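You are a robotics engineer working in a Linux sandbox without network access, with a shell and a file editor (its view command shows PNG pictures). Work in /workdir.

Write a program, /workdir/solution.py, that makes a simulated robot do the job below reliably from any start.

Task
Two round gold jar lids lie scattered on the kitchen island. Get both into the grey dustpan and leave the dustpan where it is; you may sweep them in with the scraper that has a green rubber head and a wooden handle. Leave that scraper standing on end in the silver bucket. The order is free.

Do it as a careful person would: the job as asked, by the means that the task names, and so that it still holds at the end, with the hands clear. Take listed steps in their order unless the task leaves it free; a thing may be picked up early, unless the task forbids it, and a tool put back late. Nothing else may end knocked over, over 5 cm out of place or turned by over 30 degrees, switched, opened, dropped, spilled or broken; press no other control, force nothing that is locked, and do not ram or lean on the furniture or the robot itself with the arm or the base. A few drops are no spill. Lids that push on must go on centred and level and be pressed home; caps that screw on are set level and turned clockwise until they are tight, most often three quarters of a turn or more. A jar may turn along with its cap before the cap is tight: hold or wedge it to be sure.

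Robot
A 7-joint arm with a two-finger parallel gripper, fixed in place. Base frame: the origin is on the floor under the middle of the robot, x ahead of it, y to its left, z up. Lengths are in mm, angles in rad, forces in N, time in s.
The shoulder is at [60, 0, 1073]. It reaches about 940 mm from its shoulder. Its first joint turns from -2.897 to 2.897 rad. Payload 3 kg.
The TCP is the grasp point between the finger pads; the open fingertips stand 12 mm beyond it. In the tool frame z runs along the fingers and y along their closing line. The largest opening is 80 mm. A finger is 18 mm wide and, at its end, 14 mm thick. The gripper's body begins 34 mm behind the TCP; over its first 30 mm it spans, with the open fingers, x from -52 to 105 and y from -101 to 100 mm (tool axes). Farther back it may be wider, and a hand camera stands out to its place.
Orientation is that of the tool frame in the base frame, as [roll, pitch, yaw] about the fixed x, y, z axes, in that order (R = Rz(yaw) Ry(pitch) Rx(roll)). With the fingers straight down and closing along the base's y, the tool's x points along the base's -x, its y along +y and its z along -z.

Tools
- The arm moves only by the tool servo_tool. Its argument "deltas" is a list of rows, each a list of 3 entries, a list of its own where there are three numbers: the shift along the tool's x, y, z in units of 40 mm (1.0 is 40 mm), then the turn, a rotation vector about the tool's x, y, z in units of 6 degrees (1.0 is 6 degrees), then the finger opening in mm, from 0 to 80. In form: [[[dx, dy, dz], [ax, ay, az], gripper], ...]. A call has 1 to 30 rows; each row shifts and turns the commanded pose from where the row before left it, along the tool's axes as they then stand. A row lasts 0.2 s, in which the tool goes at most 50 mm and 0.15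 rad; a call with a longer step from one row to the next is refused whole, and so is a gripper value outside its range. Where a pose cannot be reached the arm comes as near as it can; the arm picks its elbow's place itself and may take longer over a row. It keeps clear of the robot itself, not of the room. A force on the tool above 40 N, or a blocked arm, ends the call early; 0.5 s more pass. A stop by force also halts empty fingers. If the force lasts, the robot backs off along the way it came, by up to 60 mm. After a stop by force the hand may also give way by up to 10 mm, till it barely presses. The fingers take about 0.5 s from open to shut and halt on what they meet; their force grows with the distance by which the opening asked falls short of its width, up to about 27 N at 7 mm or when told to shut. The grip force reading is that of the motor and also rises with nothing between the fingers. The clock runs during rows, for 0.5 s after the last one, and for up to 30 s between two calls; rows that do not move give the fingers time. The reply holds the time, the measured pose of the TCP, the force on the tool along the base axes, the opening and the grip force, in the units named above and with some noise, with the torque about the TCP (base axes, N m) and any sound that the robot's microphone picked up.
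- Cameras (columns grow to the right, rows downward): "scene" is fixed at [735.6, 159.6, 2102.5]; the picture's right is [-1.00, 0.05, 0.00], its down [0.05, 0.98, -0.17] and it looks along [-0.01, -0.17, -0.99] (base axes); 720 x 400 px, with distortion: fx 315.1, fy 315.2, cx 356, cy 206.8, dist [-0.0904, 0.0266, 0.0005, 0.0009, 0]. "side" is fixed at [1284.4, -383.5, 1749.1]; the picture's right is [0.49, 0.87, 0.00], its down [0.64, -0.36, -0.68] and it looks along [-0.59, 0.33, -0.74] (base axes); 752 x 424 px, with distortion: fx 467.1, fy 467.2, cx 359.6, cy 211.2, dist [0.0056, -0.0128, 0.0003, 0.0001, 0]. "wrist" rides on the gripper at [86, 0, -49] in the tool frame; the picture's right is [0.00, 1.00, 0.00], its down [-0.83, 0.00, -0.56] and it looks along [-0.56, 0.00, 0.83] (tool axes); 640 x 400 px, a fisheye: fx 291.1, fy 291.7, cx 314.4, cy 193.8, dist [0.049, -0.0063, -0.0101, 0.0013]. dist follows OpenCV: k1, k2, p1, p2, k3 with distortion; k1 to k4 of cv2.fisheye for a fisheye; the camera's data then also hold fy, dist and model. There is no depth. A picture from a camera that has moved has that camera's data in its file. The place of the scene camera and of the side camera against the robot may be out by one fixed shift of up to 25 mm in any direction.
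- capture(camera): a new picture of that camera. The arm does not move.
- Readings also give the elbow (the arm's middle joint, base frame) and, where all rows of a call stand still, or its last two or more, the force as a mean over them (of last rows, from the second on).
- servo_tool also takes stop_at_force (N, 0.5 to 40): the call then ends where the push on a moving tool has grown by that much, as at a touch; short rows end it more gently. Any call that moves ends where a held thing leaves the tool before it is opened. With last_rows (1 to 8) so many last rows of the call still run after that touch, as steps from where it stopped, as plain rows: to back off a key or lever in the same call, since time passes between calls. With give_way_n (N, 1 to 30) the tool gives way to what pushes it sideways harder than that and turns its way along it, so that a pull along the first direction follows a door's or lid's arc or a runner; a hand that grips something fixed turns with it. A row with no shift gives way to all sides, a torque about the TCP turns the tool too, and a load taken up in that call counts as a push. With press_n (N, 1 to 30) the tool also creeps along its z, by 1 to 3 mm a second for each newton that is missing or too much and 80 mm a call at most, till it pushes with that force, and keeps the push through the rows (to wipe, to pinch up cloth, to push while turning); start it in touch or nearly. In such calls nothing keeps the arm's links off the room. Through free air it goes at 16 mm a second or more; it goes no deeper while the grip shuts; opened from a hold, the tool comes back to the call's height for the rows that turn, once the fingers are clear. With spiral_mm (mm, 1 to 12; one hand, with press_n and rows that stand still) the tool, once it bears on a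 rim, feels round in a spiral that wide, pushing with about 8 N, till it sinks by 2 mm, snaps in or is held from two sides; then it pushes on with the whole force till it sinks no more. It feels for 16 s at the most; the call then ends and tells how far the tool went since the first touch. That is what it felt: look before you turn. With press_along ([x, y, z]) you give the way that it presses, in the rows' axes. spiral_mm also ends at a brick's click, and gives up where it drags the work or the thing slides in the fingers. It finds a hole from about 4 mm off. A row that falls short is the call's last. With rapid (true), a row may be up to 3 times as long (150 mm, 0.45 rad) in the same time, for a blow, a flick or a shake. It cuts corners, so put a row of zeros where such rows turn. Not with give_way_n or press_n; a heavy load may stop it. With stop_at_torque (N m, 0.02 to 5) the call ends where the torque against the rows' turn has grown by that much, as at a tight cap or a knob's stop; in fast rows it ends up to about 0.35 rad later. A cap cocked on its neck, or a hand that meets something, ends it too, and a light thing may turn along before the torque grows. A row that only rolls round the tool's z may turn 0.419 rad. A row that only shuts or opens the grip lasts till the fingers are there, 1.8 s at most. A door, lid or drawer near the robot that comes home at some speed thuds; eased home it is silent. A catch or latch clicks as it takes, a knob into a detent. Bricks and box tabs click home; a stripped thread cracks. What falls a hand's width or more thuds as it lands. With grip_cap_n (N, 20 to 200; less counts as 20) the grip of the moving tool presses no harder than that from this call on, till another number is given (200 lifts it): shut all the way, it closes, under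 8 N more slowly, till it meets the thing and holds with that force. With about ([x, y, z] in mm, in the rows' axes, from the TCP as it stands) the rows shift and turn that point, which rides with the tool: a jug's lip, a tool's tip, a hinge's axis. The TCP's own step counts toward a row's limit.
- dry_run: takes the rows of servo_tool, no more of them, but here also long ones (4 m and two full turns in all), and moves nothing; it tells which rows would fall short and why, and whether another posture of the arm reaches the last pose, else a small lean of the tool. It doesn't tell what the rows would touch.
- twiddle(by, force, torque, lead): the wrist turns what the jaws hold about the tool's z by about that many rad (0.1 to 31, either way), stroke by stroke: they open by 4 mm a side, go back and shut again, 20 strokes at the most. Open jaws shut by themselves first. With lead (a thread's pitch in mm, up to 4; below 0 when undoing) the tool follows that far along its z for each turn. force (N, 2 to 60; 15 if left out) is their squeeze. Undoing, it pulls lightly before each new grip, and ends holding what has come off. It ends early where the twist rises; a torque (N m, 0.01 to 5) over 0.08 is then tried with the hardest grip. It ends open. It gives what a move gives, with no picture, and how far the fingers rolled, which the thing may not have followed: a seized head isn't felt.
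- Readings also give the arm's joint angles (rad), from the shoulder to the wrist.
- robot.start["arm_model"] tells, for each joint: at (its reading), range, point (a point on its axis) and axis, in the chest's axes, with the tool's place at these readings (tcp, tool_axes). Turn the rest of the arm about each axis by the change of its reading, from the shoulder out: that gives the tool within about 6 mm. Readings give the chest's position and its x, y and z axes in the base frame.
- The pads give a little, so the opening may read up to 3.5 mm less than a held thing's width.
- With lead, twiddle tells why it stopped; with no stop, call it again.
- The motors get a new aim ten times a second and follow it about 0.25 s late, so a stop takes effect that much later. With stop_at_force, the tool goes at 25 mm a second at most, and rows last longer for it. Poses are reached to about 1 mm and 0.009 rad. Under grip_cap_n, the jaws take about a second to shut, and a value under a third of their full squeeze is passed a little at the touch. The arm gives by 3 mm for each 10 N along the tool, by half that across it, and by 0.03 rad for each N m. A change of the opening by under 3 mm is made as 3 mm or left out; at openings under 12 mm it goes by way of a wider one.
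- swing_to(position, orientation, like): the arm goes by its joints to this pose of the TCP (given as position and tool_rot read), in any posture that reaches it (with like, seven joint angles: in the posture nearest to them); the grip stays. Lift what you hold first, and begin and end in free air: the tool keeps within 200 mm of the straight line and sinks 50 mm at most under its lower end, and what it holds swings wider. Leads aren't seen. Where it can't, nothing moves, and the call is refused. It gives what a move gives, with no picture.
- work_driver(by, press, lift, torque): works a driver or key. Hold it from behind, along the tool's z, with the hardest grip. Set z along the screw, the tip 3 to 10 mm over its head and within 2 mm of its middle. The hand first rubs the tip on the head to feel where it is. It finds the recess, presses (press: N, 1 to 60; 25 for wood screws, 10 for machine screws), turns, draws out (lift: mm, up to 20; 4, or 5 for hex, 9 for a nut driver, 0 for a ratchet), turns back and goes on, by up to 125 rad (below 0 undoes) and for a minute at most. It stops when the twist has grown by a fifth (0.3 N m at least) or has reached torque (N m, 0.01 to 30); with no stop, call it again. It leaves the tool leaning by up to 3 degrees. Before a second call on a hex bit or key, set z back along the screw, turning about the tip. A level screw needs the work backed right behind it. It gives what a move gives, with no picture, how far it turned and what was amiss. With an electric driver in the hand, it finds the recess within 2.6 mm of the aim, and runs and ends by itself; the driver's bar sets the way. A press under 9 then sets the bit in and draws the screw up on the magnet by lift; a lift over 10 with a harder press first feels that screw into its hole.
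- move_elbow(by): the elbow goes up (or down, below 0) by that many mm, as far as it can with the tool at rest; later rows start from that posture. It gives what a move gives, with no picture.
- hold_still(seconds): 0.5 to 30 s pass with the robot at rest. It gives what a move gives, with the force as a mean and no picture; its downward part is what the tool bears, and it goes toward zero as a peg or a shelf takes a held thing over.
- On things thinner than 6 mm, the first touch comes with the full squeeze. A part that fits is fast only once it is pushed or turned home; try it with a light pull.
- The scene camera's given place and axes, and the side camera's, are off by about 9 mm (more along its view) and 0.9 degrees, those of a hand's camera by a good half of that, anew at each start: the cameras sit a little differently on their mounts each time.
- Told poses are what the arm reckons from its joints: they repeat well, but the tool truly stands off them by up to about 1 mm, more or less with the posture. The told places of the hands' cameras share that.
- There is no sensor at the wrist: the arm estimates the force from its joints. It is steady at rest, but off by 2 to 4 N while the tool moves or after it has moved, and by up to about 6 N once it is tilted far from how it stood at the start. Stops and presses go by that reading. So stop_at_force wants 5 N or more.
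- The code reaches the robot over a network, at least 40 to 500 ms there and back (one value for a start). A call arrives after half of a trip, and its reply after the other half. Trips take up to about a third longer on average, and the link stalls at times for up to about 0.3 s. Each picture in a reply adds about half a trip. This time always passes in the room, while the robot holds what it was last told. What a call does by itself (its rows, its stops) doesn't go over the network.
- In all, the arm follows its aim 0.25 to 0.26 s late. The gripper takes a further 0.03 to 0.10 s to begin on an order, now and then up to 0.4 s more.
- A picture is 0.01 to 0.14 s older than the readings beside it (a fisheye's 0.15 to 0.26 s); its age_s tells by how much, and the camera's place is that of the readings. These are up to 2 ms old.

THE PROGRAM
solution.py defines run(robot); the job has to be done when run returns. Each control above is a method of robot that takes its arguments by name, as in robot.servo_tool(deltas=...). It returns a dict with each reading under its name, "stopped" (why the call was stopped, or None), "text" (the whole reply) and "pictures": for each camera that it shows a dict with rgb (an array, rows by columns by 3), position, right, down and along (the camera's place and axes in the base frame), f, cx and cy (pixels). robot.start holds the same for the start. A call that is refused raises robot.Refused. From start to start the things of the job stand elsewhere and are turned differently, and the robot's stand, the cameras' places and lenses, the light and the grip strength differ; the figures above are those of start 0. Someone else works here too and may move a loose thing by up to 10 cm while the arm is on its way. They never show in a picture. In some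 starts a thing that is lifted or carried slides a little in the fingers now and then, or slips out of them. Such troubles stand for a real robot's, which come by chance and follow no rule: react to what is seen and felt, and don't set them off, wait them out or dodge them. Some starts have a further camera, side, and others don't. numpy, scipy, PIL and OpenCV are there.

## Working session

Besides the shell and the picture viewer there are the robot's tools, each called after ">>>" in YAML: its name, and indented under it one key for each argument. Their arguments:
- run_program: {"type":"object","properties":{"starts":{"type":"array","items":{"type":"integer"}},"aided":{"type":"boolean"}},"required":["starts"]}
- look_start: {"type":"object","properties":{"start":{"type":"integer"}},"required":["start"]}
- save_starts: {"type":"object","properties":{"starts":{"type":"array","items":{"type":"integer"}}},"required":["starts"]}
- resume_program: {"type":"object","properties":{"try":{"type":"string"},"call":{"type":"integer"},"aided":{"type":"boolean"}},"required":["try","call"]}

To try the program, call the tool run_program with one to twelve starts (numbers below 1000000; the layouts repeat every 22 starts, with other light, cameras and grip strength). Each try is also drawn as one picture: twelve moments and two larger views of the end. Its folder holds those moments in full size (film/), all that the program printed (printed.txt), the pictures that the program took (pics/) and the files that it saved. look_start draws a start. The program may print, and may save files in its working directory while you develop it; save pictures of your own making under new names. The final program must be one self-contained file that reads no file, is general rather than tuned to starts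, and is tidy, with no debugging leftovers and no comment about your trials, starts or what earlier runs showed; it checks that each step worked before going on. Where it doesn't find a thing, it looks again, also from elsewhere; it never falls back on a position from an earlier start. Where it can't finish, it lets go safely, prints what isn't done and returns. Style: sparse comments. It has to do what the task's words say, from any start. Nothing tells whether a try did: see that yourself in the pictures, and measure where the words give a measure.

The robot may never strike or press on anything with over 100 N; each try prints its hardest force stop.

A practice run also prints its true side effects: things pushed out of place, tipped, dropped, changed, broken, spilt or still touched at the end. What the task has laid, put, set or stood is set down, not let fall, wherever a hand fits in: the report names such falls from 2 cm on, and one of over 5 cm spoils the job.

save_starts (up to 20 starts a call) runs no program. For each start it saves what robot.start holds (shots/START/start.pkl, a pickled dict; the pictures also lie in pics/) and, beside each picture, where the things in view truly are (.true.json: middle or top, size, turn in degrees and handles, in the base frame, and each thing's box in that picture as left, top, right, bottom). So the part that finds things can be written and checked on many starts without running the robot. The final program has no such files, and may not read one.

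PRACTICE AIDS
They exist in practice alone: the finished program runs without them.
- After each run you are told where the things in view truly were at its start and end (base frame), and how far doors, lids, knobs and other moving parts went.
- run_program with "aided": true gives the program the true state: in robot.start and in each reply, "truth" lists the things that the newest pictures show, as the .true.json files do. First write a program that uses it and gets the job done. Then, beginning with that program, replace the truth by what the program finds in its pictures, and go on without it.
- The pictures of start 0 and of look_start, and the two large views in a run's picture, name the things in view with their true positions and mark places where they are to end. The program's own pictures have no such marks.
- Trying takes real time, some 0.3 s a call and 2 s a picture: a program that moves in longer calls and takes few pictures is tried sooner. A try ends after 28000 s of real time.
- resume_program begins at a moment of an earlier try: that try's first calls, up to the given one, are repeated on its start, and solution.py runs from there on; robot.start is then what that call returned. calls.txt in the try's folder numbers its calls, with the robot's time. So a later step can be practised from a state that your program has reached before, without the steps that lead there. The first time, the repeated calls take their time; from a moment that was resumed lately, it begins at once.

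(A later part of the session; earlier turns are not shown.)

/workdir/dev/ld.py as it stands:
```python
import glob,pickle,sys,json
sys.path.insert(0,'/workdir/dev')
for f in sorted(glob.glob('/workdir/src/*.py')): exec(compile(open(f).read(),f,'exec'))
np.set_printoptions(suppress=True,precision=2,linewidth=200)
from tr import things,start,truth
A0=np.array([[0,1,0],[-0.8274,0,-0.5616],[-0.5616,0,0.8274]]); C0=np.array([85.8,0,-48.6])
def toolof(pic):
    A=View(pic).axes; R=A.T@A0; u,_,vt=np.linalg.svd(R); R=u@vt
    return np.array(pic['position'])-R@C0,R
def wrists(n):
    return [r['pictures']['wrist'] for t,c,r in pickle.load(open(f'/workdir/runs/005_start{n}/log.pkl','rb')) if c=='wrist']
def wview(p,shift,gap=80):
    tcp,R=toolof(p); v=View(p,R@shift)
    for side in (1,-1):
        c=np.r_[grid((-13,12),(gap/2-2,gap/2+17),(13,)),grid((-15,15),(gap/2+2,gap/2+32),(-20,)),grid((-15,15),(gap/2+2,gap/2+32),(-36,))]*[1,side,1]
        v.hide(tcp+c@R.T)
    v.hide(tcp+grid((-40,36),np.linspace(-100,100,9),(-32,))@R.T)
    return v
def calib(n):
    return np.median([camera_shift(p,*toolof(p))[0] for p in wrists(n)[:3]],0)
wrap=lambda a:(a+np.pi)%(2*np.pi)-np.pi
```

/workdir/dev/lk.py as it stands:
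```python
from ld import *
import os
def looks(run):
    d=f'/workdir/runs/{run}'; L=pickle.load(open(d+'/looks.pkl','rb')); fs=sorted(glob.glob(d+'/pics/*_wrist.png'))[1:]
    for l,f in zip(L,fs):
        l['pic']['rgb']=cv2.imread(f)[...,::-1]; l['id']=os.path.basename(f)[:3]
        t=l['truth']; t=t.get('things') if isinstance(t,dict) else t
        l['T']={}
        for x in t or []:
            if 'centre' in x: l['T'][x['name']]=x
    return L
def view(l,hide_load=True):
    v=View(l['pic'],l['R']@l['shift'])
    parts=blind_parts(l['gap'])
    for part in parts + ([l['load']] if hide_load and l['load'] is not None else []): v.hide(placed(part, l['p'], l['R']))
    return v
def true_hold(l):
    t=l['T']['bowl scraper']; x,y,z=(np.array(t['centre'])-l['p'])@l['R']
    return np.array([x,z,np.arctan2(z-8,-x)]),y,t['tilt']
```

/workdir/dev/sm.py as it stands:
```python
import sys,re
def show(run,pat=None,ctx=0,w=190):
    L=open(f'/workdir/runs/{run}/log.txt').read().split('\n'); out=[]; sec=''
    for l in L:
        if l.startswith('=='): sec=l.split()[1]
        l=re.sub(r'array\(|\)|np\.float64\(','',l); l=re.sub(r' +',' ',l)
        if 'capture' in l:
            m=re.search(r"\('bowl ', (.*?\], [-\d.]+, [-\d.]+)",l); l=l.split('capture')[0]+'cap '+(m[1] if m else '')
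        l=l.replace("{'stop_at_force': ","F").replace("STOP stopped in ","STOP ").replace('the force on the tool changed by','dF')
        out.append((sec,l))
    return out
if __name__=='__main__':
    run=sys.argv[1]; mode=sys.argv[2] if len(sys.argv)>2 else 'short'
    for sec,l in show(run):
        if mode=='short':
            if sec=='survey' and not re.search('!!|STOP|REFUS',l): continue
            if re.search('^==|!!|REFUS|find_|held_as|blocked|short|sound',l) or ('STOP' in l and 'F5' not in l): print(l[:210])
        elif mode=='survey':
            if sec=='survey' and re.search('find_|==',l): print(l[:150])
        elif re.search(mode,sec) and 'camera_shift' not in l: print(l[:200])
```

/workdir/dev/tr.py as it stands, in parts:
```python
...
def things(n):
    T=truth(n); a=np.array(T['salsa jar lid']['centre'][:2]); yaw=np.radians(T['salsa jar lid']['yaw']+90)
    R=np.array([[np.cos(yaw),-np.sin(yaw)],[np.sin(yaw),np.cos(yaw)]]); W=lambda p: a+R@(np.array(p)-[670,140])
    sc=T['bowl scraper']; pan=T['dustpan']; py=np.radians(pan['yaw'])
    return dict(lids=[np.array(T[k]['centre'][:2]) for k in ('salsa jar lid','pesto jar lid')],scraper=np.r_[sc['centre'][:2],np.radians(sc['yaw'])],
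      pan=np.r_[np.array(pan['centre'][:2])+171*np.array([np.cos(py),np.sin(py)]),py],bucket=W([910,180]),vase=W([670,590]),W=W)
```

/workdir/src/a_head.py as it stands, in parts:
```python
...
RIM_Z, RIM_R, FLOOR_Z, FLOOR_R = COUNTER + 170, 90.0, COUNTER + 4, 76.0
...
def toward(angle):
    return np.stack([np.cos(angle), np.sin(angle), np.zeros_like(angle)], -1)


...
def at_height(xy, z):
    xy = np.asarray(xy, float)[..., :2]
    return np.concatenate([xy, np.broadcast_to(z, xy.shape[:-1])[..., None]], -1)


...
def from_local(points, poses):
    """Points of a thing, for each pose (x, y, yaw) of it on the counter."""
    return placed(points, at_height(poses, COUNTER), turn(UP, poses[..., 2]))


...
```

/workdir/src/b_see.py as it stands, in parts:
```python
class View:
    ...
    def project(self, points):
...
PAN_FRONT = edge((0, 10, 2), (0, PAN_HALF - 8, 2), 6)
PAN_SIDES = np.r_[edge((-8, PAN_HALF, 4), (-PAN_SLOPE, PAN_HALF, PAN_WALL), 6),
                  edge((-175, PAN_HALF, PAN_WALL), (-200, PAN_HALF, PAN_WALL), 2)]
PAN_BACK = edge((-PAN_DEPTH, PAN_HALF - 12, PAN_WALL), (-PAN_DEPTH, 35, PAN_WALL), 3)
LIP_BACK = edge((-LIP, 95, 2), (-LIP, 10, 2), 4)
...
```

>>> run_program:
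  starts: [2,3,5,6,8,20]
  aided: true

```text
start 2: the program ran to its end; ended at 332 s after 162 calls; force stops 0; side effects: none; picture: runs/010_start2/film.png
truly, at the start (base frame, mm): salsa jar lid middle [670.0, 140.0, 922.0], turned -90.0 degrees; dustpan middle [382.0, 250.0, 947.0], turned 0.0 degrees; pesto jar lid middle [720.0, 230.0, 922.0], turned -90.0 degrees; bowl scraper middle [851.0, 348.0, 919.0], turned 176.0 degrees; ice bucket top [910.0, 180.0, 919.0], turned -90.0 degrees
truly, at the end (base frame, mm): salsa jar lid middle [431.0, 263.0, 926.0], turned -127.0 degrees; dustpan middle [382.0, 250.0, 947.0], turned 0.0 degrees; pesto jar lid middle [462.0, 195.0, 927.0], turned 84.0 degrees; bowl scraper middle [878.0, 143.0, 1040.0], turned -120.0 degrees; ice bucket top [910.0, 180.0, 919.0], turned -90.0 degrees
truly, parts that move: bag clip jaw turns from 0 (shut) to 20 (open) degrees: -0 at the start, -0 to -0 on the way, -0 at the end
Trying again: it slipped out of the fingers.
Trying again: it slipped out of the fingers.
Trying again: it slipped out of the fingers.
Both lids lie in the dustpan and the scraper stands in the bucket.

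start 3: the program ran to its end; ended at 286 s after 138 calls; force stops 0; side effects: none; picture: runs/010_start3/film.png
truly, at the start (base frame, mm): salsa jar lid middle [670.0, 140.0, 922.0], turned -90.0 degrees; dustpan middle [382.0, 250.0, 947.0], turned 0.0 degrees; pesto jar lid middle [720.0, 230.0, 922.0], turned -90.0 degrees; bowl scraper middle [801.0, 340.0, 919.0], turned -90.0 degrees; ice bucket top [910.0, 180.0, 919.0], turned -90.0 degrees; near bar stool middle [500.0, -31.0, 541.0], turned 180.0 degrees
truly, at the end (base frame, mm): salsa jar lid middle [431.0, 268.0, 926.0], turned -112.0 degrees; dustpan middle [382.0, 250.0, 947.0], turned 0.0 degrees; pesto jar lid middle [457.0, 200.0, 927.0], turned 66.0 degrees; bowl scraper middle [875.0, 135.0, 1045.0], turned -124.0 degrees
truly, parts that move: bag clip jaw turns from 0 (shut) to 20 (open) degrees: -0 at the start, -0 to -0 on the way, -0 at the end
Trying again: the bucket is not seen where it stood.
Both lids lie in the dustpan and the scraper stands in the bucket.

start 5: the program ran to its end; ended at 330 s after 192 calls; force stops 0; side effects: none; picture: runs/010_start5/film.png
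truly, at the start (base frame, mm): salsa jar lid middle [670.0, 190.0, 922.0], turned -90.0 degrees; dustpan middle [382.0, 300.0, 947.0], turned 0.0 degrees; pesto jar lid middle [720.0, 280.0, 922.0], turned -90.0 degrees; bowl scraper middle [783.0, 390.0, 919.0], turned 175.0 degrees; ice bucket top [910.0, 230.0, 919.0], turned -90.0 degrees; napkin pack middle [390.0, 650.0, 997.0], turned -78.0 degrees; napkin holder middle [390.0, 650.0, 981.0], turned -78.0 degrees
truly, at the end (base frame, mm): salsa jar lid middle [436.0, 285.0, 926.0], turned -79.0 degrees; dustpan middle [382.0, 300.0, 947.0], turned 0.0 degrees; pesto jar lid middle [437.0, 362.0, 926.0], turned 35.0 degrees; bowl scraper middle [888.0, 210.0, 1029.0], turned -113.0 degrees; ice bucket top [910.0, 230.0, 919.0], turned -90.0 degrees
truly, parts that move: bag clip jaw turns from 0 (shut) to 20 (open) degrees: -0 at the start, -0 to -0 on the way, -0 at the end
Trying again: the fingers did not get hold of it.
Trying again: the fingers did not get hold of it.
Trying again: the fingers did not get hold of it.
Trying again: the fingers did not get hold of it.
Trying again: the fingers did not get hold of it.
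Both lids lie in the dustpan and the scraper stands in the bucket.

start 6: the program ran to its end; ended at 351 s after 172 calls; force stops 0; side effects: none; picture: runs/010_start6/film.png
truly, at the start (base frame, mm): salsa jar lid middle [375.0, 573.0, 922.0], turned -45.0 degrees; dustpan middle [93.0, 447.0, 947.0], turned 45.0 degrees; pesto jar lid middle [346.0, 672.0, 922.0], turned -45.0 degrees; bowl scraper middle [395.0, 897.0, 919.0], turned -148.0 degrees; ice bucket top [516.0, 771.0, 919.0], turned -45.0 degrees; napkin pack middle [-148.0, 700.0, 997.0], turned -33.0 degrees; napkin holder middle [-148.0, 700.0, 981.0], turned -33.0 degrees
truly, at the end (base frame, mm): salsa jar lid middle [117.0, 495.0, 926.0], turned 71.0 degrees; dustpan middle [93.0, 447.0, 947.0], turned 45.0 degrees; pesto jar lid middle [138.0, 420.0, 926.0], turned 127.0 degrees; bowl scraper middle [510.0, 717.0, 1040.0], turned -58.0 degrees; ice bucket top [516.0, 771.0, 919.0], turned -45.0 degrees
truly, parts that move: bag clip jaw turns from 0 (shut) to 20 (open) degrees: -0 at the start, -0 to -0 on the way, -0 at the end
Trying again: there is no clear way for the arm.
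Trying again: the fingers did not get hold of it.
Both lids lie in the dustpan and the scraper stands in the bucket.

start 8: the program ran to its end; ended at 201 s after 88 calls; force stops 0; side effects: none; picture: runs/010_start8/film.png
truly, at the start (base frame, mm): salsa jar lid middle [740.0, 30.0, 922.0], turned 180.0 degrees; dustpan middle [850.0, 318.0, 947.0], turned -90.0 degrees; pesto jar lid middle [830.0, -20.0, 922.0], turned 180.0 degrees; bowl scraper middle [920.0, -10.0, 919.0], turned -91.0 degrees; ice bucket top [780.0, -210.0, 919.0], turned 180.0 degrees; far bar stool middle [569.0, -340.0, 541.0], turned 90.0 degrees
truly, at the end (base frame, mm): salsa jar lid middle [793.0, 243.0, 927.0], turned 173.0 degrees; dustpan middle [850.0, 318.0, 947.0], turned -90.0 degrees; pesto jar lid middle [880.0, 240.0, 927.0], turned -97.0 degrees; bowl scraper middle [920.0, -10.0, 919.0], turned -91.0 degrees; ice bucket top [780.0, -210.0, 919.0], turned 180.0 degrees; ice bucket middle [780.0, -210.0, 1000.0], turned 180.0 degrees
truly, parts that move: bag clip jaw turns from 0 (shut) to 20 (open) degrees: -0 at the start, -0 to -0 on the way, -0 at the end
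Trying again: the arm has no room for its next move.
Trying again: the arm has no room for its next move.
Trying again: the arm has no room for its next move.
Trying again: the arm has no room for its next move.
Trying again: the arm has no room for its next move.
Trying again: the arm has no room for its next move.
Trying again: the arm has no room for its next move.
Trying again: the arm has no room for its next move.
Not done: scraper not seen standing in the bucket.

start 20: the program ran to its end; ended at 371 s after 165 calls; force stops 0; side effects: none; picture: runs/010_start20/film.png
truly, at the start (base frame, mm): salsa jar lid middle [670.0, 90.0, 922.0], turned -90.0 degrees; dustpan middle [382.0, 200.0, 947.0], turned 0.0 degrees; pesto jar lid middle [720.0, 180.0, 922.0], turned -90.0 degrees; bowl scraper middle [745.0, 296.0, 919.0], turned 5.0 degrees; ice bucket top [910.0, 130.0, 919.0], turned -90.0 degrees; napkin pack middle [390.0, 550.0, 997.0], turned -78.0 degrees; napkin holder middle [390.0, 550.0, 981.0], turned -78.0 degrees
truly, at the end (base frame, mm): salsa jar lid middle [435.0, 170.0, 926.0], turned -82.0 degrees; dustpan middle [382.0, 200.0, 947.0], turned 0.0 degrees; pesto jar lid middle [439.0, 258.0, 926.0], turned 31.0 degrees; bowl scraper middle [866.0, 97.0, 1040.0], turned -103.0 degrees; ice bucket top [910.0, 130.0, 919.0], turned -90.0 degrees
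truly, parts that move: bag clip jaw turns from 0 (shut) to 20 (open) degrees: -0 at the start, -0 to -0 on the way, -0 at the end
Trying again: the things keep changing their places.
Trying again: the bucket is not seen where it stood.
Both lids lie in the dustpan and the scraper stands in the bucket.
```

```bash
cd /workdir; for r in 2 3 5 6 20; do echo "#### $r"; python dev/sm.py 010_start$r | grep -v "find_lids\|find_pan\|held_as" | cut -c1-170; done
```

```text
#### 2
== move_lid [0]
== move_lid [1]
 #39 swing 0 t 82.5 p [573.8, 342.5, 967.9] F [-0.4, 0.3, 0.3] gap 0.0 q [ 0.48 0.4 0.07 1.78 0.19 1.13 -2.31] STOP the held thing left the tool; the commanded pose is no
!! Failed in move_lid it slipped out of the fingers
== let_go []
== move_lid [1]
== drag []
 find_scraper [[852.39, 349.11, 3.08], 0.94]
== stand_in_bucket []
 find_scraper [[745.35, 289.3 , 3.09], 0.77]
 #103 servo 8 {} t 222.6 p [644.4, 294.8, 962.4] F [-1.0, 2.1, -2.6] gap 0.0 q [ 0.48 0.36 0. 1.93 -0.16 0.68 0.65] STOP row 4: the held thing left the tool; the commande
!! Failed in stand_in_bucket it slipped out of the fingers
== let_go []
== stand_in_bucket []
 find_scraper [[744.16, 289.62, 3.09], 0.78]
 #119 servo 8 {} t 248.6 p [642.5, 294.6, 969.3] F [-1.4, 2.0, -0.8] gap 0.0 q [ 0.49 0.34 -0. 1.93 -0.15 0.7 0.64] STOP row 5: the held thing left the tool; the commande
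!! Failed in stand_in_bucket it slipped out of the fingers
== let_go []
== stand_in_bucket []
 find_scraper [[742.3 , 289.17, 3.09], 0.78]
 find_held [[-100.55, 33.85, 0.2 ], 16708.4]
 find_held [[-92.24, 35.4 , 0.25], 18673.08]
 find_bucket [[899.58, 162.54], 0.57]
#### 3
== move_lid [0]
== move_lid [1]
== drag []
 find_scraper [[795.96, 344.19, 4.71], 0.79]
== stand_in_bucket []
 find_scraper [[689.13, 308.82, 4.7 ], 0.81]
 find_held [[-102.47, 33.72, 0.2 ], 17425.03]
 REFUSED swing_to it found no way there; nothing moved
 find_held [[-99.13, 33.47, 0.21], 16530.67]
 find_bucket [[901.14, 177.59], 0.28]
!! Failed in stand_in_bucket the bucket is not seen where it stood
== let_go []
== stand_in_bucket []
 find_scraper [[690.15, 308.59, 4.7 ], 0.82]
 find_held [[-101.58, 33.22, 0.2 ], 17568.52]
 REFUSED swing_to it found no way there; nothing moved
 find_held [[-98.65, 33.83, 0.22], 16633.59]
 find_bucket [[907.94, 183.74], 0.3]
#### 5
== move_lid [0]
== move_lid [1]
== stand_in_bucket []
 find_scraper [[782.13, 389.8 , 3.04], 0.83]
!! Failed in stand_in_bucket the fingers did not get hold of it
== let_go []
== stand_in_bucket []
 find_scraper [[781.7 , 390.05, 3.04], 0.83]
 #81 servo 13 F6} t 152.0 p [667.2, 401.8, 937.6] F [-0.8, -0.4, 0.9] gap 79.6 q [ 0.61 0.57 0. 1.68 -0.37 0.64 0.98] STOP row 13: dF as much as was asked; the commanded 
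!! Failed in stand_in_bucket the fingers did not get hold of it
== let_go []
== stand_in_bucket []
 find_scraper [[782.1 , 389.87, 3.04], 0.84]
!! Failed in stand_in_bucket the fingers did not get hold of it
== let_go []
== stand_in_bucket []
 find_scraper [[782. , 390.12, 3.04], 0.84]
!! Failed in stand_in_bucket the fingers did not get hold of it
== let_go []
== stand_in_bucket []
 find_scraper [[782.25, 390.12, 3.04], 0.84]
!! Failed in stand_in_bucket the fingers did not get hold of it
== let_go []
== stand_in_bucket []
 find_scraper [[782.52, 389.7 , 3.05], 0.86]
 find_held [[-103.8 , 50.24, 0.35], 9435.35]
 find_held [[-97.23, 44.12, 0.35], 8943.55]
 find_bucket [[906.88, 228.16], 0.75]
#### 6
 REFUSED swing_to it found no way there; nothing moved
== move_lid [0]
== move_lid [1]
== drag []
 find_scraper [[396.27, 899.43, 3.7 ], 0.94]
== stand_in_bucket []
 find_scraper [[357.88, 786.49, 3.76], 0.78]
 find_held [[-102.63, 33.66, 0.2 ], 15561.85]
!! Failed in stand_in_bucket there is no clear way for the arm
== let_go []
== stand_in_bucket []
 find_scraper [[357.52, 787.41, 3.77], 0.79]
!! Failed in stand_in_bucket the fingers did not get hold of it
== let_go []
== drag []
 find_scraper [[374.78, 881.49, 3.82], 0.94]
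== stand_in_bucket []
 find_scraper [[295.49, 749.08, 3.81], 0.79]
 find_held [[-103.56, 35.04, 0.2 ], 15670.45]
 find_held [[-97.62, 38.29, 0.25], 16937.36]
 find_bucket [[515.18, 772.55], 0.58]
#### 20
== move_lid [0]
== move_lid [1]
!! Failed in move_lid the things keep changing their places
== let_go []
== move_lid [1]
== lay_elsewhere []
 find_scraper [[745.33, 295.96, 0.1 ], 0.95]
== stand_in_bucket []
 find_scraper [[682.62, 165.06, 2.34], 0.81]
 find_held [[-100.37, 32.33, 0.2 ], 16941.12]
 find_held [[-101.14, 32.35, 0.2 ], 16220.69]
 find_bucket [[911. , 133.33], 0.34]
!! Failed in stand_in_bucket the bucket is not seen where it stood
== let_go []
== stand_in_bucket []
 find_scraper [[683.87, 164.5 , 2.34], 0.82]
 find_held [[-99.75, 32.46, 0.2 ], 17113.4]
 find_held [[-101.11, 32.72, 0.2 ], 16603.91]
 find_bucket [[910.77, 130.75], 0.39]
```

```bash
cd /workdir; python dev/sm.py 010_start5 stand | grep -v "swing" | head -26 | cut -c1-175; echo ....; python dev/sm.py 010_start6 'stand|drag' | grep -v swing | sed -n '11,42p' | cut -c1-175; echo ....;  python dev/sm.py 010_start20 'move_lid' | grep "best\|find\|==" | sed -n '8,20p' | cut -c1-175; echo; for r in 2 3 5 6 20; do echo "## $r"; python dev/sm.py 010_start$r stand | tail -9 | grep "cap\|F5" | cut -c1-120; done
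```

```text
== stand_in_bucket []
 best {'along': 100.0, 'flip': 3.14, 'tilt': 0.5, 'cost': 6.28} [680.18 399.81 930.37]
 #59 cap [783.0, 390.0, 919.0], 175.0, 0
 find_scraper [[782.13, 389.8 , 3.04], 0.83]
 best {'along': 100.0, 'flip': 3.14, 'tilt': 0.5, 'cost': 6.53} [678.8 400.06 930.37]
 #60 servo 1 {} t 117.2 p [679.5, 399.3, 995.2] F [-1.0, 0.8, -0.7] gap 79.8 q [ 0.59 0.49 0.02 1.69 -0.56 0.64 1.11] 
 #61 servo 12 F6} t 120.3 p [679.0, 401.2, 938.1] F [-0.3, -1.2, 2.2] gap 79.8 q [ 0.61 0.58 -0.02 1.71 -0.62 0.54 1.19] 
 #62 servo 10 F5} t 121.7 p [678.8, 401.2, 937.8] F [1.2, 1.2, 1.2] gap 79.8 q [ 0.61 0.58 -0.02 1.71 -0.62 0.53 1.19] STOP row 4: dF as much as was asked; the commanded pose 
 #63 servo 1 {} t 122.5 p [678.5, 400.9, 939.0] F [-0.7, 0.8, -0.2] gap 79.8 q [ 0.62 0.57 -0.02 1.71 -0.62 0.54 1.19] 
 #64 servo 3 {} t 124.0 p [678.4, 401.0, 939.1] F [-0.8, -1.1, -0.7] gap 0.0 q [ 0.61 0.58 -0.01 1.71 -0.61 0.55 1.18] 
 #65 servo 3 {} t 125.8 p [678.4, 401.0, 939.1] F [-0.9, -1.1, -0.7] gap 79.6 q [ 0.61 0.58 -0.01 1.71 -0.61 0.55 1.18] 
!! Failed in stand_in_bucket the fingers did not get hold of it
== stand_in_bucket []
 best {'along': 112.0, 'flip': 3.14, 'tilt': 0.35, 'cost': 6.42} [667.95 401.14 930.02]
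 #79 cap [783.0, 390.0, 919.0], 175.0, 0
 find_scraper [[781.7 , 390.05, 3.04], 0.83]
 best {'along': 112.0, 'flip': 3.14, 'tilt': 0.35, 'cost': 6.69} [667.53 401.47 930.02]
 #80 servo 1 {} t 148.5 p [667.9, 401.0, 995.1] F [-0.7, 0.2, -0.8] gap 79.6 q [ 0.6 0.5 0.02 1.64 -0.34 0.76 0.94] 
 #81 servo 13 F6} t 152.0 p [667.2, 401.8, 937.6] F [-0.8, -0.4, 0.9] gap 79.6 q [ 0.61 0.57 0. 1.68 -0.37 0.64 0.98] STOP row 13: dF as much as was asked; the commanded pose 
 #82 servo 10 F5} t 153.4 p [667.3, 402.1, 937.6] F [-1.3, -0.4, 0.2] gap 79.6 q [ 0.61 0.57 0. 1.68 -0.37 0.64 0.98] STOP row 4: dF as much as was asked; the commanded pose n
 #83 servo 1 {} t 154.2 p [667.0, 402.0, 938.7] F [-1.2, 0.5, -0.5] gap 79.6 q [ 0.61 0.57 0. 1.68 -0.37 0.65 0.98] 
 #84 servo 3 {} t 155.8 p [667.1, 402.0, 939.3] F [0.0, 0.6, -0.6] gap 0.0 q [ 0.61 0.57 0. 1.68 -0.37 0.65 0.98] 
 #85 servo 3 {} t 157.3 p [667.1, 402.0, 939.4] F [-0.1, 0.6, -0.7] gap 79.8 q [ 0.61 0.57 0. 1.68 -0.37 0.65 0.98] 
!! Failed in stand_in_bucket the fingers did not get hold of it
== stand_in_bucket []
 best {'along': 100.0, 'flip': 3.14, 'tilt': 0.5, 'cost': 6.55} [678.38 400.39 930.37]
....
 #69 servo 21 F25} t 149.8 p [269.0, 724.8, 939.4] F [3.1, 4.0, 6.2] gap 0.0 q [ 1.27 0.59 0.02 1.78 0.01 0.23 -3.17] 
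 #70 servo 6 {} t 151.7 p [268.0, 724.1, 986.3] F [0.4, 0.2, 1.7] gap 0.0 q [ 1.26 0.52 0.03 1.77 -0.01 0.32 -3.16] 
 #71 servo 3 {} t 153.3 p [268.2, 724.2, 986.4] F [0.4, 0.3, 1.8] gap 79.7 q [ 1.26 0.52 0.03 1.77 -0.01 0.32 -3.16] 
== stand_in_bucket []
 best {'along': 100.0, 'flip': 3.14, 'tilt': 0.2, 'cost': 0.89} [276.18 724.47 929.35]
 #81 cap [362.0, 788.0, 919.0], -145.0, 0
 find_scraper [[357.88, 786.49, 3.76], 0.78]
 best {'along': 100.0, 'flip': 3.14, 'tilt': 0.2, 'cost': 1.07} [274.89 727.9 929.35]
 #82 servo 1 {} t 172.5 p [275.5, 728.0, 994.4] F [0.9, 0.2, 1.9] gap 79.7 q [ 1.29 0.66 0.02 1.35 -0.17 0.99 0.78] 
 #83 servo 13 F6} t 175.8 p [274.4, 727.4, 934.7] F [-1.2, 0.6, 3.6] gap 79.7 q [ 1.29 0.72 0.02 1.41 -0.18 0.87 0.8 ] 
 #84 servo 8 F5} t 178.1 p [274.1, 727.3, 929.3] F [-0.7, -0.8, 2.0] gap 79.6 q [ 1.29 0.72 0.02 1.41 -0.18 0.86 0.8 ] STOP row 8: dF as much as was asked; the commanded pose 
 #85 servo 1 {} t 178.9 p [274.2, 727.6, 931.2] F [-0.2, -0.4, 0.8] gap 79.7 q [ 1.29 0.72 0.02 1.41 -0.18 0.87 0.8 ] 
 #86 servo 3 {} t 180.4 p [274.1, 727.6, 931.1] F [-0.2, -0.2, 0.9] gap 48.8 q [ 1.29 0.72 0.02 1.41 -0.18 0.87 0.8 ] 
 #87 servo 8 {} t 182.6 p [275.2, 727.8, 994.5] F [-0.7, 0.3, 0.4] gap 48.8 q [ 1.29 0.65 0.03 1.35 -0.17 0.99 0.78] 
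 held_as [-98.06 31.71 0.2 ]
 #88 cap [363.0, 789.0, 982.0], -145.0, 0
 find_held [[-102.63, 33.66, 0.2 ], 15561.85]
 best {'cost': 0.92} [ 539.94 616.16 1218.58]
!! Failed in stand_in_bucket there is no clear way for the arm
== stand_in_bucket []
 best {'along': 100.0, 'flip': 3.14, 'tilt': 0.2, 'cost': 0.88} [276.68 725.13 929.35]
 #104 cap [361.0, 789.0, 919.0], -144.0, 0
 find_scraper [[357.52, 787.41, 3.77], 0.79]
 best {'along': 100.0, 'flip': 3.14, 'tilt': 0.2, 'cost': 1.02} [275.28 727.77 929.35]
 #105 servo 1 {} t 213.6 p [276.5, 727.2, 994.4] F [-0.8, -1.1, 1.2] gap 79.7 q [ 1.29 0.65 0.02 1.36 -0.17 0.97 0.76] 
 #106 servo 13 F6} t 216.9 p [274.5, 727.1, 934.1] F [-0.2, -1.0, 2.1] gap 79.7 q [ 1.29 0.72 0.02 1.41 -0.18 0.87 0.78] 
 #107 servo 8 F5} t 219.1 p [274.7, 728.3, 929.3] F [-1.0, -1.5, 3.4] gap 79.7 q [ 1.29 0.73 0.02 1.4 -0.18 0.87 0.78] STOP row 8: dF as much as was asked; the commanded pose 
 #108 servo 1 {} t 219.9 p [274.5, 728.4, 931.5] F [0.1, -1.3, 2.1] gap 79.7 q [ 1.29 0.73 0.02 1.4 -0.18 0.87 0.78] 
 #109 servo 3 {} t 222.0 p [274.4, 728.3, 931.4] F [0.2, -1.4, 2.1] gap 0.0 q [ 1.29 0.73 0.02 1.4 -0.18 0.87 0.78] 
 #110 servo 3 {} t 223.6 p [274.4, 728.3, 931.3] F [0.2, -1.4, 2.1] gap 79.7 q [ 1.29 0.73 0.02 1.4 -0.18 0.87 0.78] 
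!! Failed in stand_in_bucket the fingers did not get hold of it
== drag []
....
== move_lid [1]
 best {'yaw': 0.26, 'tilt': 0.25, 'cost': 6.13} [715.57 176.55 933.11]
 find_lids [[[717.92, 178.8 , 26.56], 1.0]]
 best {'yaw': 0.26, 'tilt': 0.25, 'cost': 6.53} [716.01 178.29 933.11]
 best {'yaw': 2.76, 'cost': 3.51} [397.77 236.25 936.11]
 find_pan [[555.97, 117.63, 0.03], 0.6]
 best {'yaw': 2.78, 'cost': 3.42} [464.07 70.32 936.11]
 find_pan [[556.28, 194.44, 0.03], 0.56]
 best {'yaw': 2.78, 'cost': 3.89} [401.92 233.24 936.11]
 find_pan [[556.15, 117.16, 0.03], 0.6]
 best {'yaw': 2.78, 'cost': 3.41} [464.59 69.19 936.11]
 find_pan [[555.85, 192.81, 0.02], 0.57]
 best {'yaw': 2.77, 'cost': 3.86} [401.85 232.97 936.11]

## 2
 #148 servo 30 F5} t 310.6 p [846.3, 88.2, 1120.6] F [-6.5, 1.2, 1.8] gap 46.7 q [-0.21 0.63 0.16 1.52 1.92 1.24 0.86] S
 #150 cap [877.0, 140.0, 1043.0], -122.0, 120
 #152 cap [878.0, 143.0, 1040.0], -120.0, 122
## 3
 #122 servo 30 F5} t 265.8 p [843.9, 85.6, 1133.0] F [-1.2, -0.3, 1.5] gap 48.4 q [-0.25 0.62 0.21 1.53 1.93 1.24 0.86] 
 #124 cap [876.0, 135.0, 1046.0], -124.0, 117
 #126 cap [875.0, 135.0, 1045.0], -124.0, 118
## 5
 #178 servo 30 F5} t 311.2 p [847.9, 136.5, 1147.2] F [-4.4, 1.8, -0.2] gap 49.7 q [-0.13 0.56 0.18 1.53 1.92 1.04 0.9 ]
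 #180 cap [874.0, 182.0, 1051.0], -120.0, 112
 #182 cap [888.0, 210.0, 1029.0], -113.0, 130
## 6
 #158 servo 29 F5} t 331.5 p [533.4, 658.5, 1128.1] F [5.2, 1.7, 1.7] gap 47.8 q [0.67 0.63 0.14 1.49 2.02 1.13 0.83] ST
 #160 cap [522.0, 718.0, 1044.0], -80.0, 119
 #162 cap [510.0, 717.0, 1040.0], -58.0, 122
## 20
 #151 servo 30 F5} t 345.6 p [842.5, 39.1, 1136.9] F [-1.6, 0.9, 2.0] gap 48.5 q [-0.28 0.6 0.16 1.56 1.97 1.29 0.86] ST
 #153 cap [873.0, 84.0, 1048.0], -125.0, 115
 #155 cap [866.0, 97.0, 1040.0], -103.0, 122
```

```bash
cd /workdir/dev; python - <<'E'
from lk import *
ims=[]
def draw(v,im,pts,col):
    for p in v.project(pts).reshape(-1,2): cv2.circle(im,(int(p[0]),int(p[1])),2,col,-1)
for run,kind,k in (('010_start20','pan',1),('010_start20','pan',2),('010_start5','pan',0),('010_start2','b',0),('010_start3','b',0),('010_start20','b',0)):
    L=looks(run); n=int(run.split('start')[1]); T=things(n)
    c=[l for l in L if l['load'] is not None and ((l['gap']>51) if kind=='pan' else (l['gap']<51 and l['p'][2]>1300))][k]
    v=view(c,False); im=np.ascontiguousarray(c['pic']['rgb'][...,::-1])
    if kind=='pan':
        for rows in (PAN_FRONT,PAN_SIDES,PAN_BACK,LIP_BACK): draw(v,im,from_local(np.c_[rows[:,:2],rows[:,3]],T['pan']),(0,0,255))
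    else: draw(v,im,at_height(T['bucket'],RIM_Z)+88.5*toward(np.arange(36)*np.pi/18),(0,0,255))
    ims.append(cv2.resize(im,None,fx=0.66,fy=0.66,interpolation=cv2.INTER_AREA))
cv2.imwrite('../pics/m.png',np.vstack([np.hstack(ims[:3]),np.hstack(ims[3:])]))
E
```

```text
(no output)
```

View /workdir/pics/m.png

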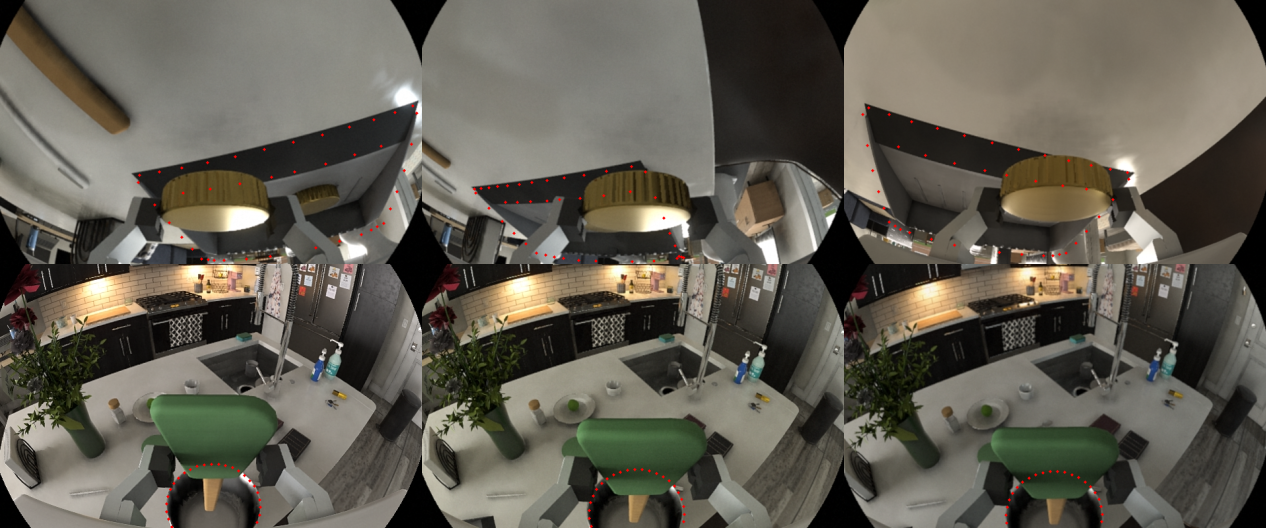

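```bash
cd /workdir && ls . src dev runs && wc -l src/* && cat build.py && cat src/a_head.py
```

```text
.:
build.py
dev
pics
runs
shots
solution.py
src
start0

dev:
base.py
cal1.npy
cal1.py
cal2.pkl
cal2.py
cal3.py
cam.py
cams.py
col.py
d_plan_nudge.bak
kin.py
lay.py
ld.py
lk.py
m1.png
m2.png
m3.png
mont.py
mp.py
o1.txt
o2.txt
old_probe.py
plant.npy
probe.py
shape.py
shim.py
sm.py
summ.py
t1.py
t2.py
t3.py
t4.py
t5.py
t6.py
t7.py
t8.py
tr.py

runs:
003_start1
004_start7
005_start0
005_start1
005_start13
005_start17
005_start3
005_start6
005_start7
005_start8
006_start1
006_start4
007_start0
008_start1
008_start4
008_start7
008_start8
009_start8
010_start2
010_start20
010_start3
010_start5
010_start6
010_start8

src:
a_head.py
b_see.py
c_arm.py
d_plan.py
e_job.py
   94 src/a_head.py
  252 src/b_see.py
  150 src/c_arm.py
  288 src/d_plan.py
  236 src/e_job.py
 1020 total
import sys,glob
parts=[open(f).read().rstrip('\n') for f in sorted(glob.glob('/workdir/src/*.py'))]+[open(f'/workdir/dev/{n}.py').read().rstrip('\n') for n in sys.argv[1:]]
src='\n\n\n'.join(parts)+'\n'; compile(src,'solution.py','exec'); open('/workdir/solution.py','w').write(src); print(src.count('\n'),'lines')
"""Puts the two jar lids into the dustpan and stands the scraper in the bucket.

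Lengths are in mm and angles in rad, in the robot's base frame unless noted.
"""
import time
from types import SimpleNamespace

import cv2
import numpy as np
from scipy import ndimage
from scipy.sparse.csgraph import dijkstra
from scipy.spatial import ConvexHull
from scipy.spatial.transform import Rotation as Rot

COUNTER = 915.0
STOOL_TOP = 1098.0
LID_HEIGHT = 15.0
SCRAPER_HALF, SCRAPER_THICK, NECK = 140.0, 9.0, 57.0
RIM_Z, RIM_R, FLOOR_Z, FLOOR_R = COUNTER + 170, 90.0, COUNTER + 4, 76.0
PAN_HALF, PAN_DEPTH, PAN_WALL, PAN_SLOPE, PAN_FLOOR, LIP = 121.0, 213.0, 58.0, 151.0, 3.0, 45.0
PLANT_Z, PLANT_R = (1085.0, 1190.0), (60.0, 190.0)
OPEN = 80.0
STRETCHED = 0.52  # the elbow joint's angle at full reach
PINCH = np.array([0.0, 0.0, 8.0])  # where the pads meet a flat thing, in tool axes
UP, ACROSS = np.array([0.0, 0.0, 1.0]), np.array([0.0, 1.0, 0.0])


class Failed(Exception):
    """A step did not work out; the job may try it again."""


def grid(*axes):
    return np.stack(np.meshgrid(*axes, indexing="ij"), -1).reshape(-1, len(axes)).astype(float)


def with_turns(xy, count):
    return np.c_[xy.repeat(count, 0), np.tile(np.arange(count) * 2 * np.pi / count, len(xy))]


def ramp(x, low, high):
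    return np.clip((x - low) / (high - low), 0, 1)


def wrap(angle):
    return (angle + np.pi) % (2 * np.pi) - np.pi


def toward(angle):
    return np.stack([np.cos(angle), np.sin(angle), np.zeros_like(angle)], -1)


def turn(axis, angle):
    angle, K = np.asarray(angle, float)[..., None, None], np.cross(np.eye(3), axis)
    return np.eye(3) + np.sin(angle) * K + (1 - np.cos(angle)) * (K @ K)


def apart(a, b):
    """Distance as seen from above."""
    return np.linalg.norm(np.asarray(a)[..., :2] - np.asarray(b)[..., :2], axis=-1)


def at_height(xy, z):
    xy = np.asarray(xy, float)[..., :2]
    return np.concatenate([xy, np.broadcast_to(z, xy.shape[:-1])[..., None]], -1)


def placed(points, p, R):
    """Points of a frame, for each of its poses."""
    return p[..., None, :] + points @ np.swapaxes(R, -1, -2)


def from_local(points, poses):
    """Points of a thing, for each pose (x, y, yaw) of it on the counter."""
    return placed(points, at_height(poses, COUNTER), turn(UP, poses[..., 2]))


def to_local(points, pose):
    return (points - at_height(pose, COUNTER)) @ turn(UP, pose[2])


def climb(score, seeds, step, keep=5, rounds=14):
    """Pattern search from the best seeds. Returns the best point and its score."""
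    if not len(seeds):
        return np.zeros(len(step)), -np.inf
    first = np.concatenate([score(seeds[k:k + 3000]) for k in range(0, len(seeds), 3000)])
    x = seeds[np.argsort(-first)[:keep]]
    moves = grid(*[(0, -1, 1)] * len(step)) * step
    for k in range(rounds):
        trial = x[:, None] + moves * 0.75 ** k
        value = score(trial.reshape(-1, len(step))).reshape(len(x), -1)
        x, best = trial[np.arange(len(x)), value.argmax(1)], value.max(1)
    return x[best.argmax()], best.max()
```

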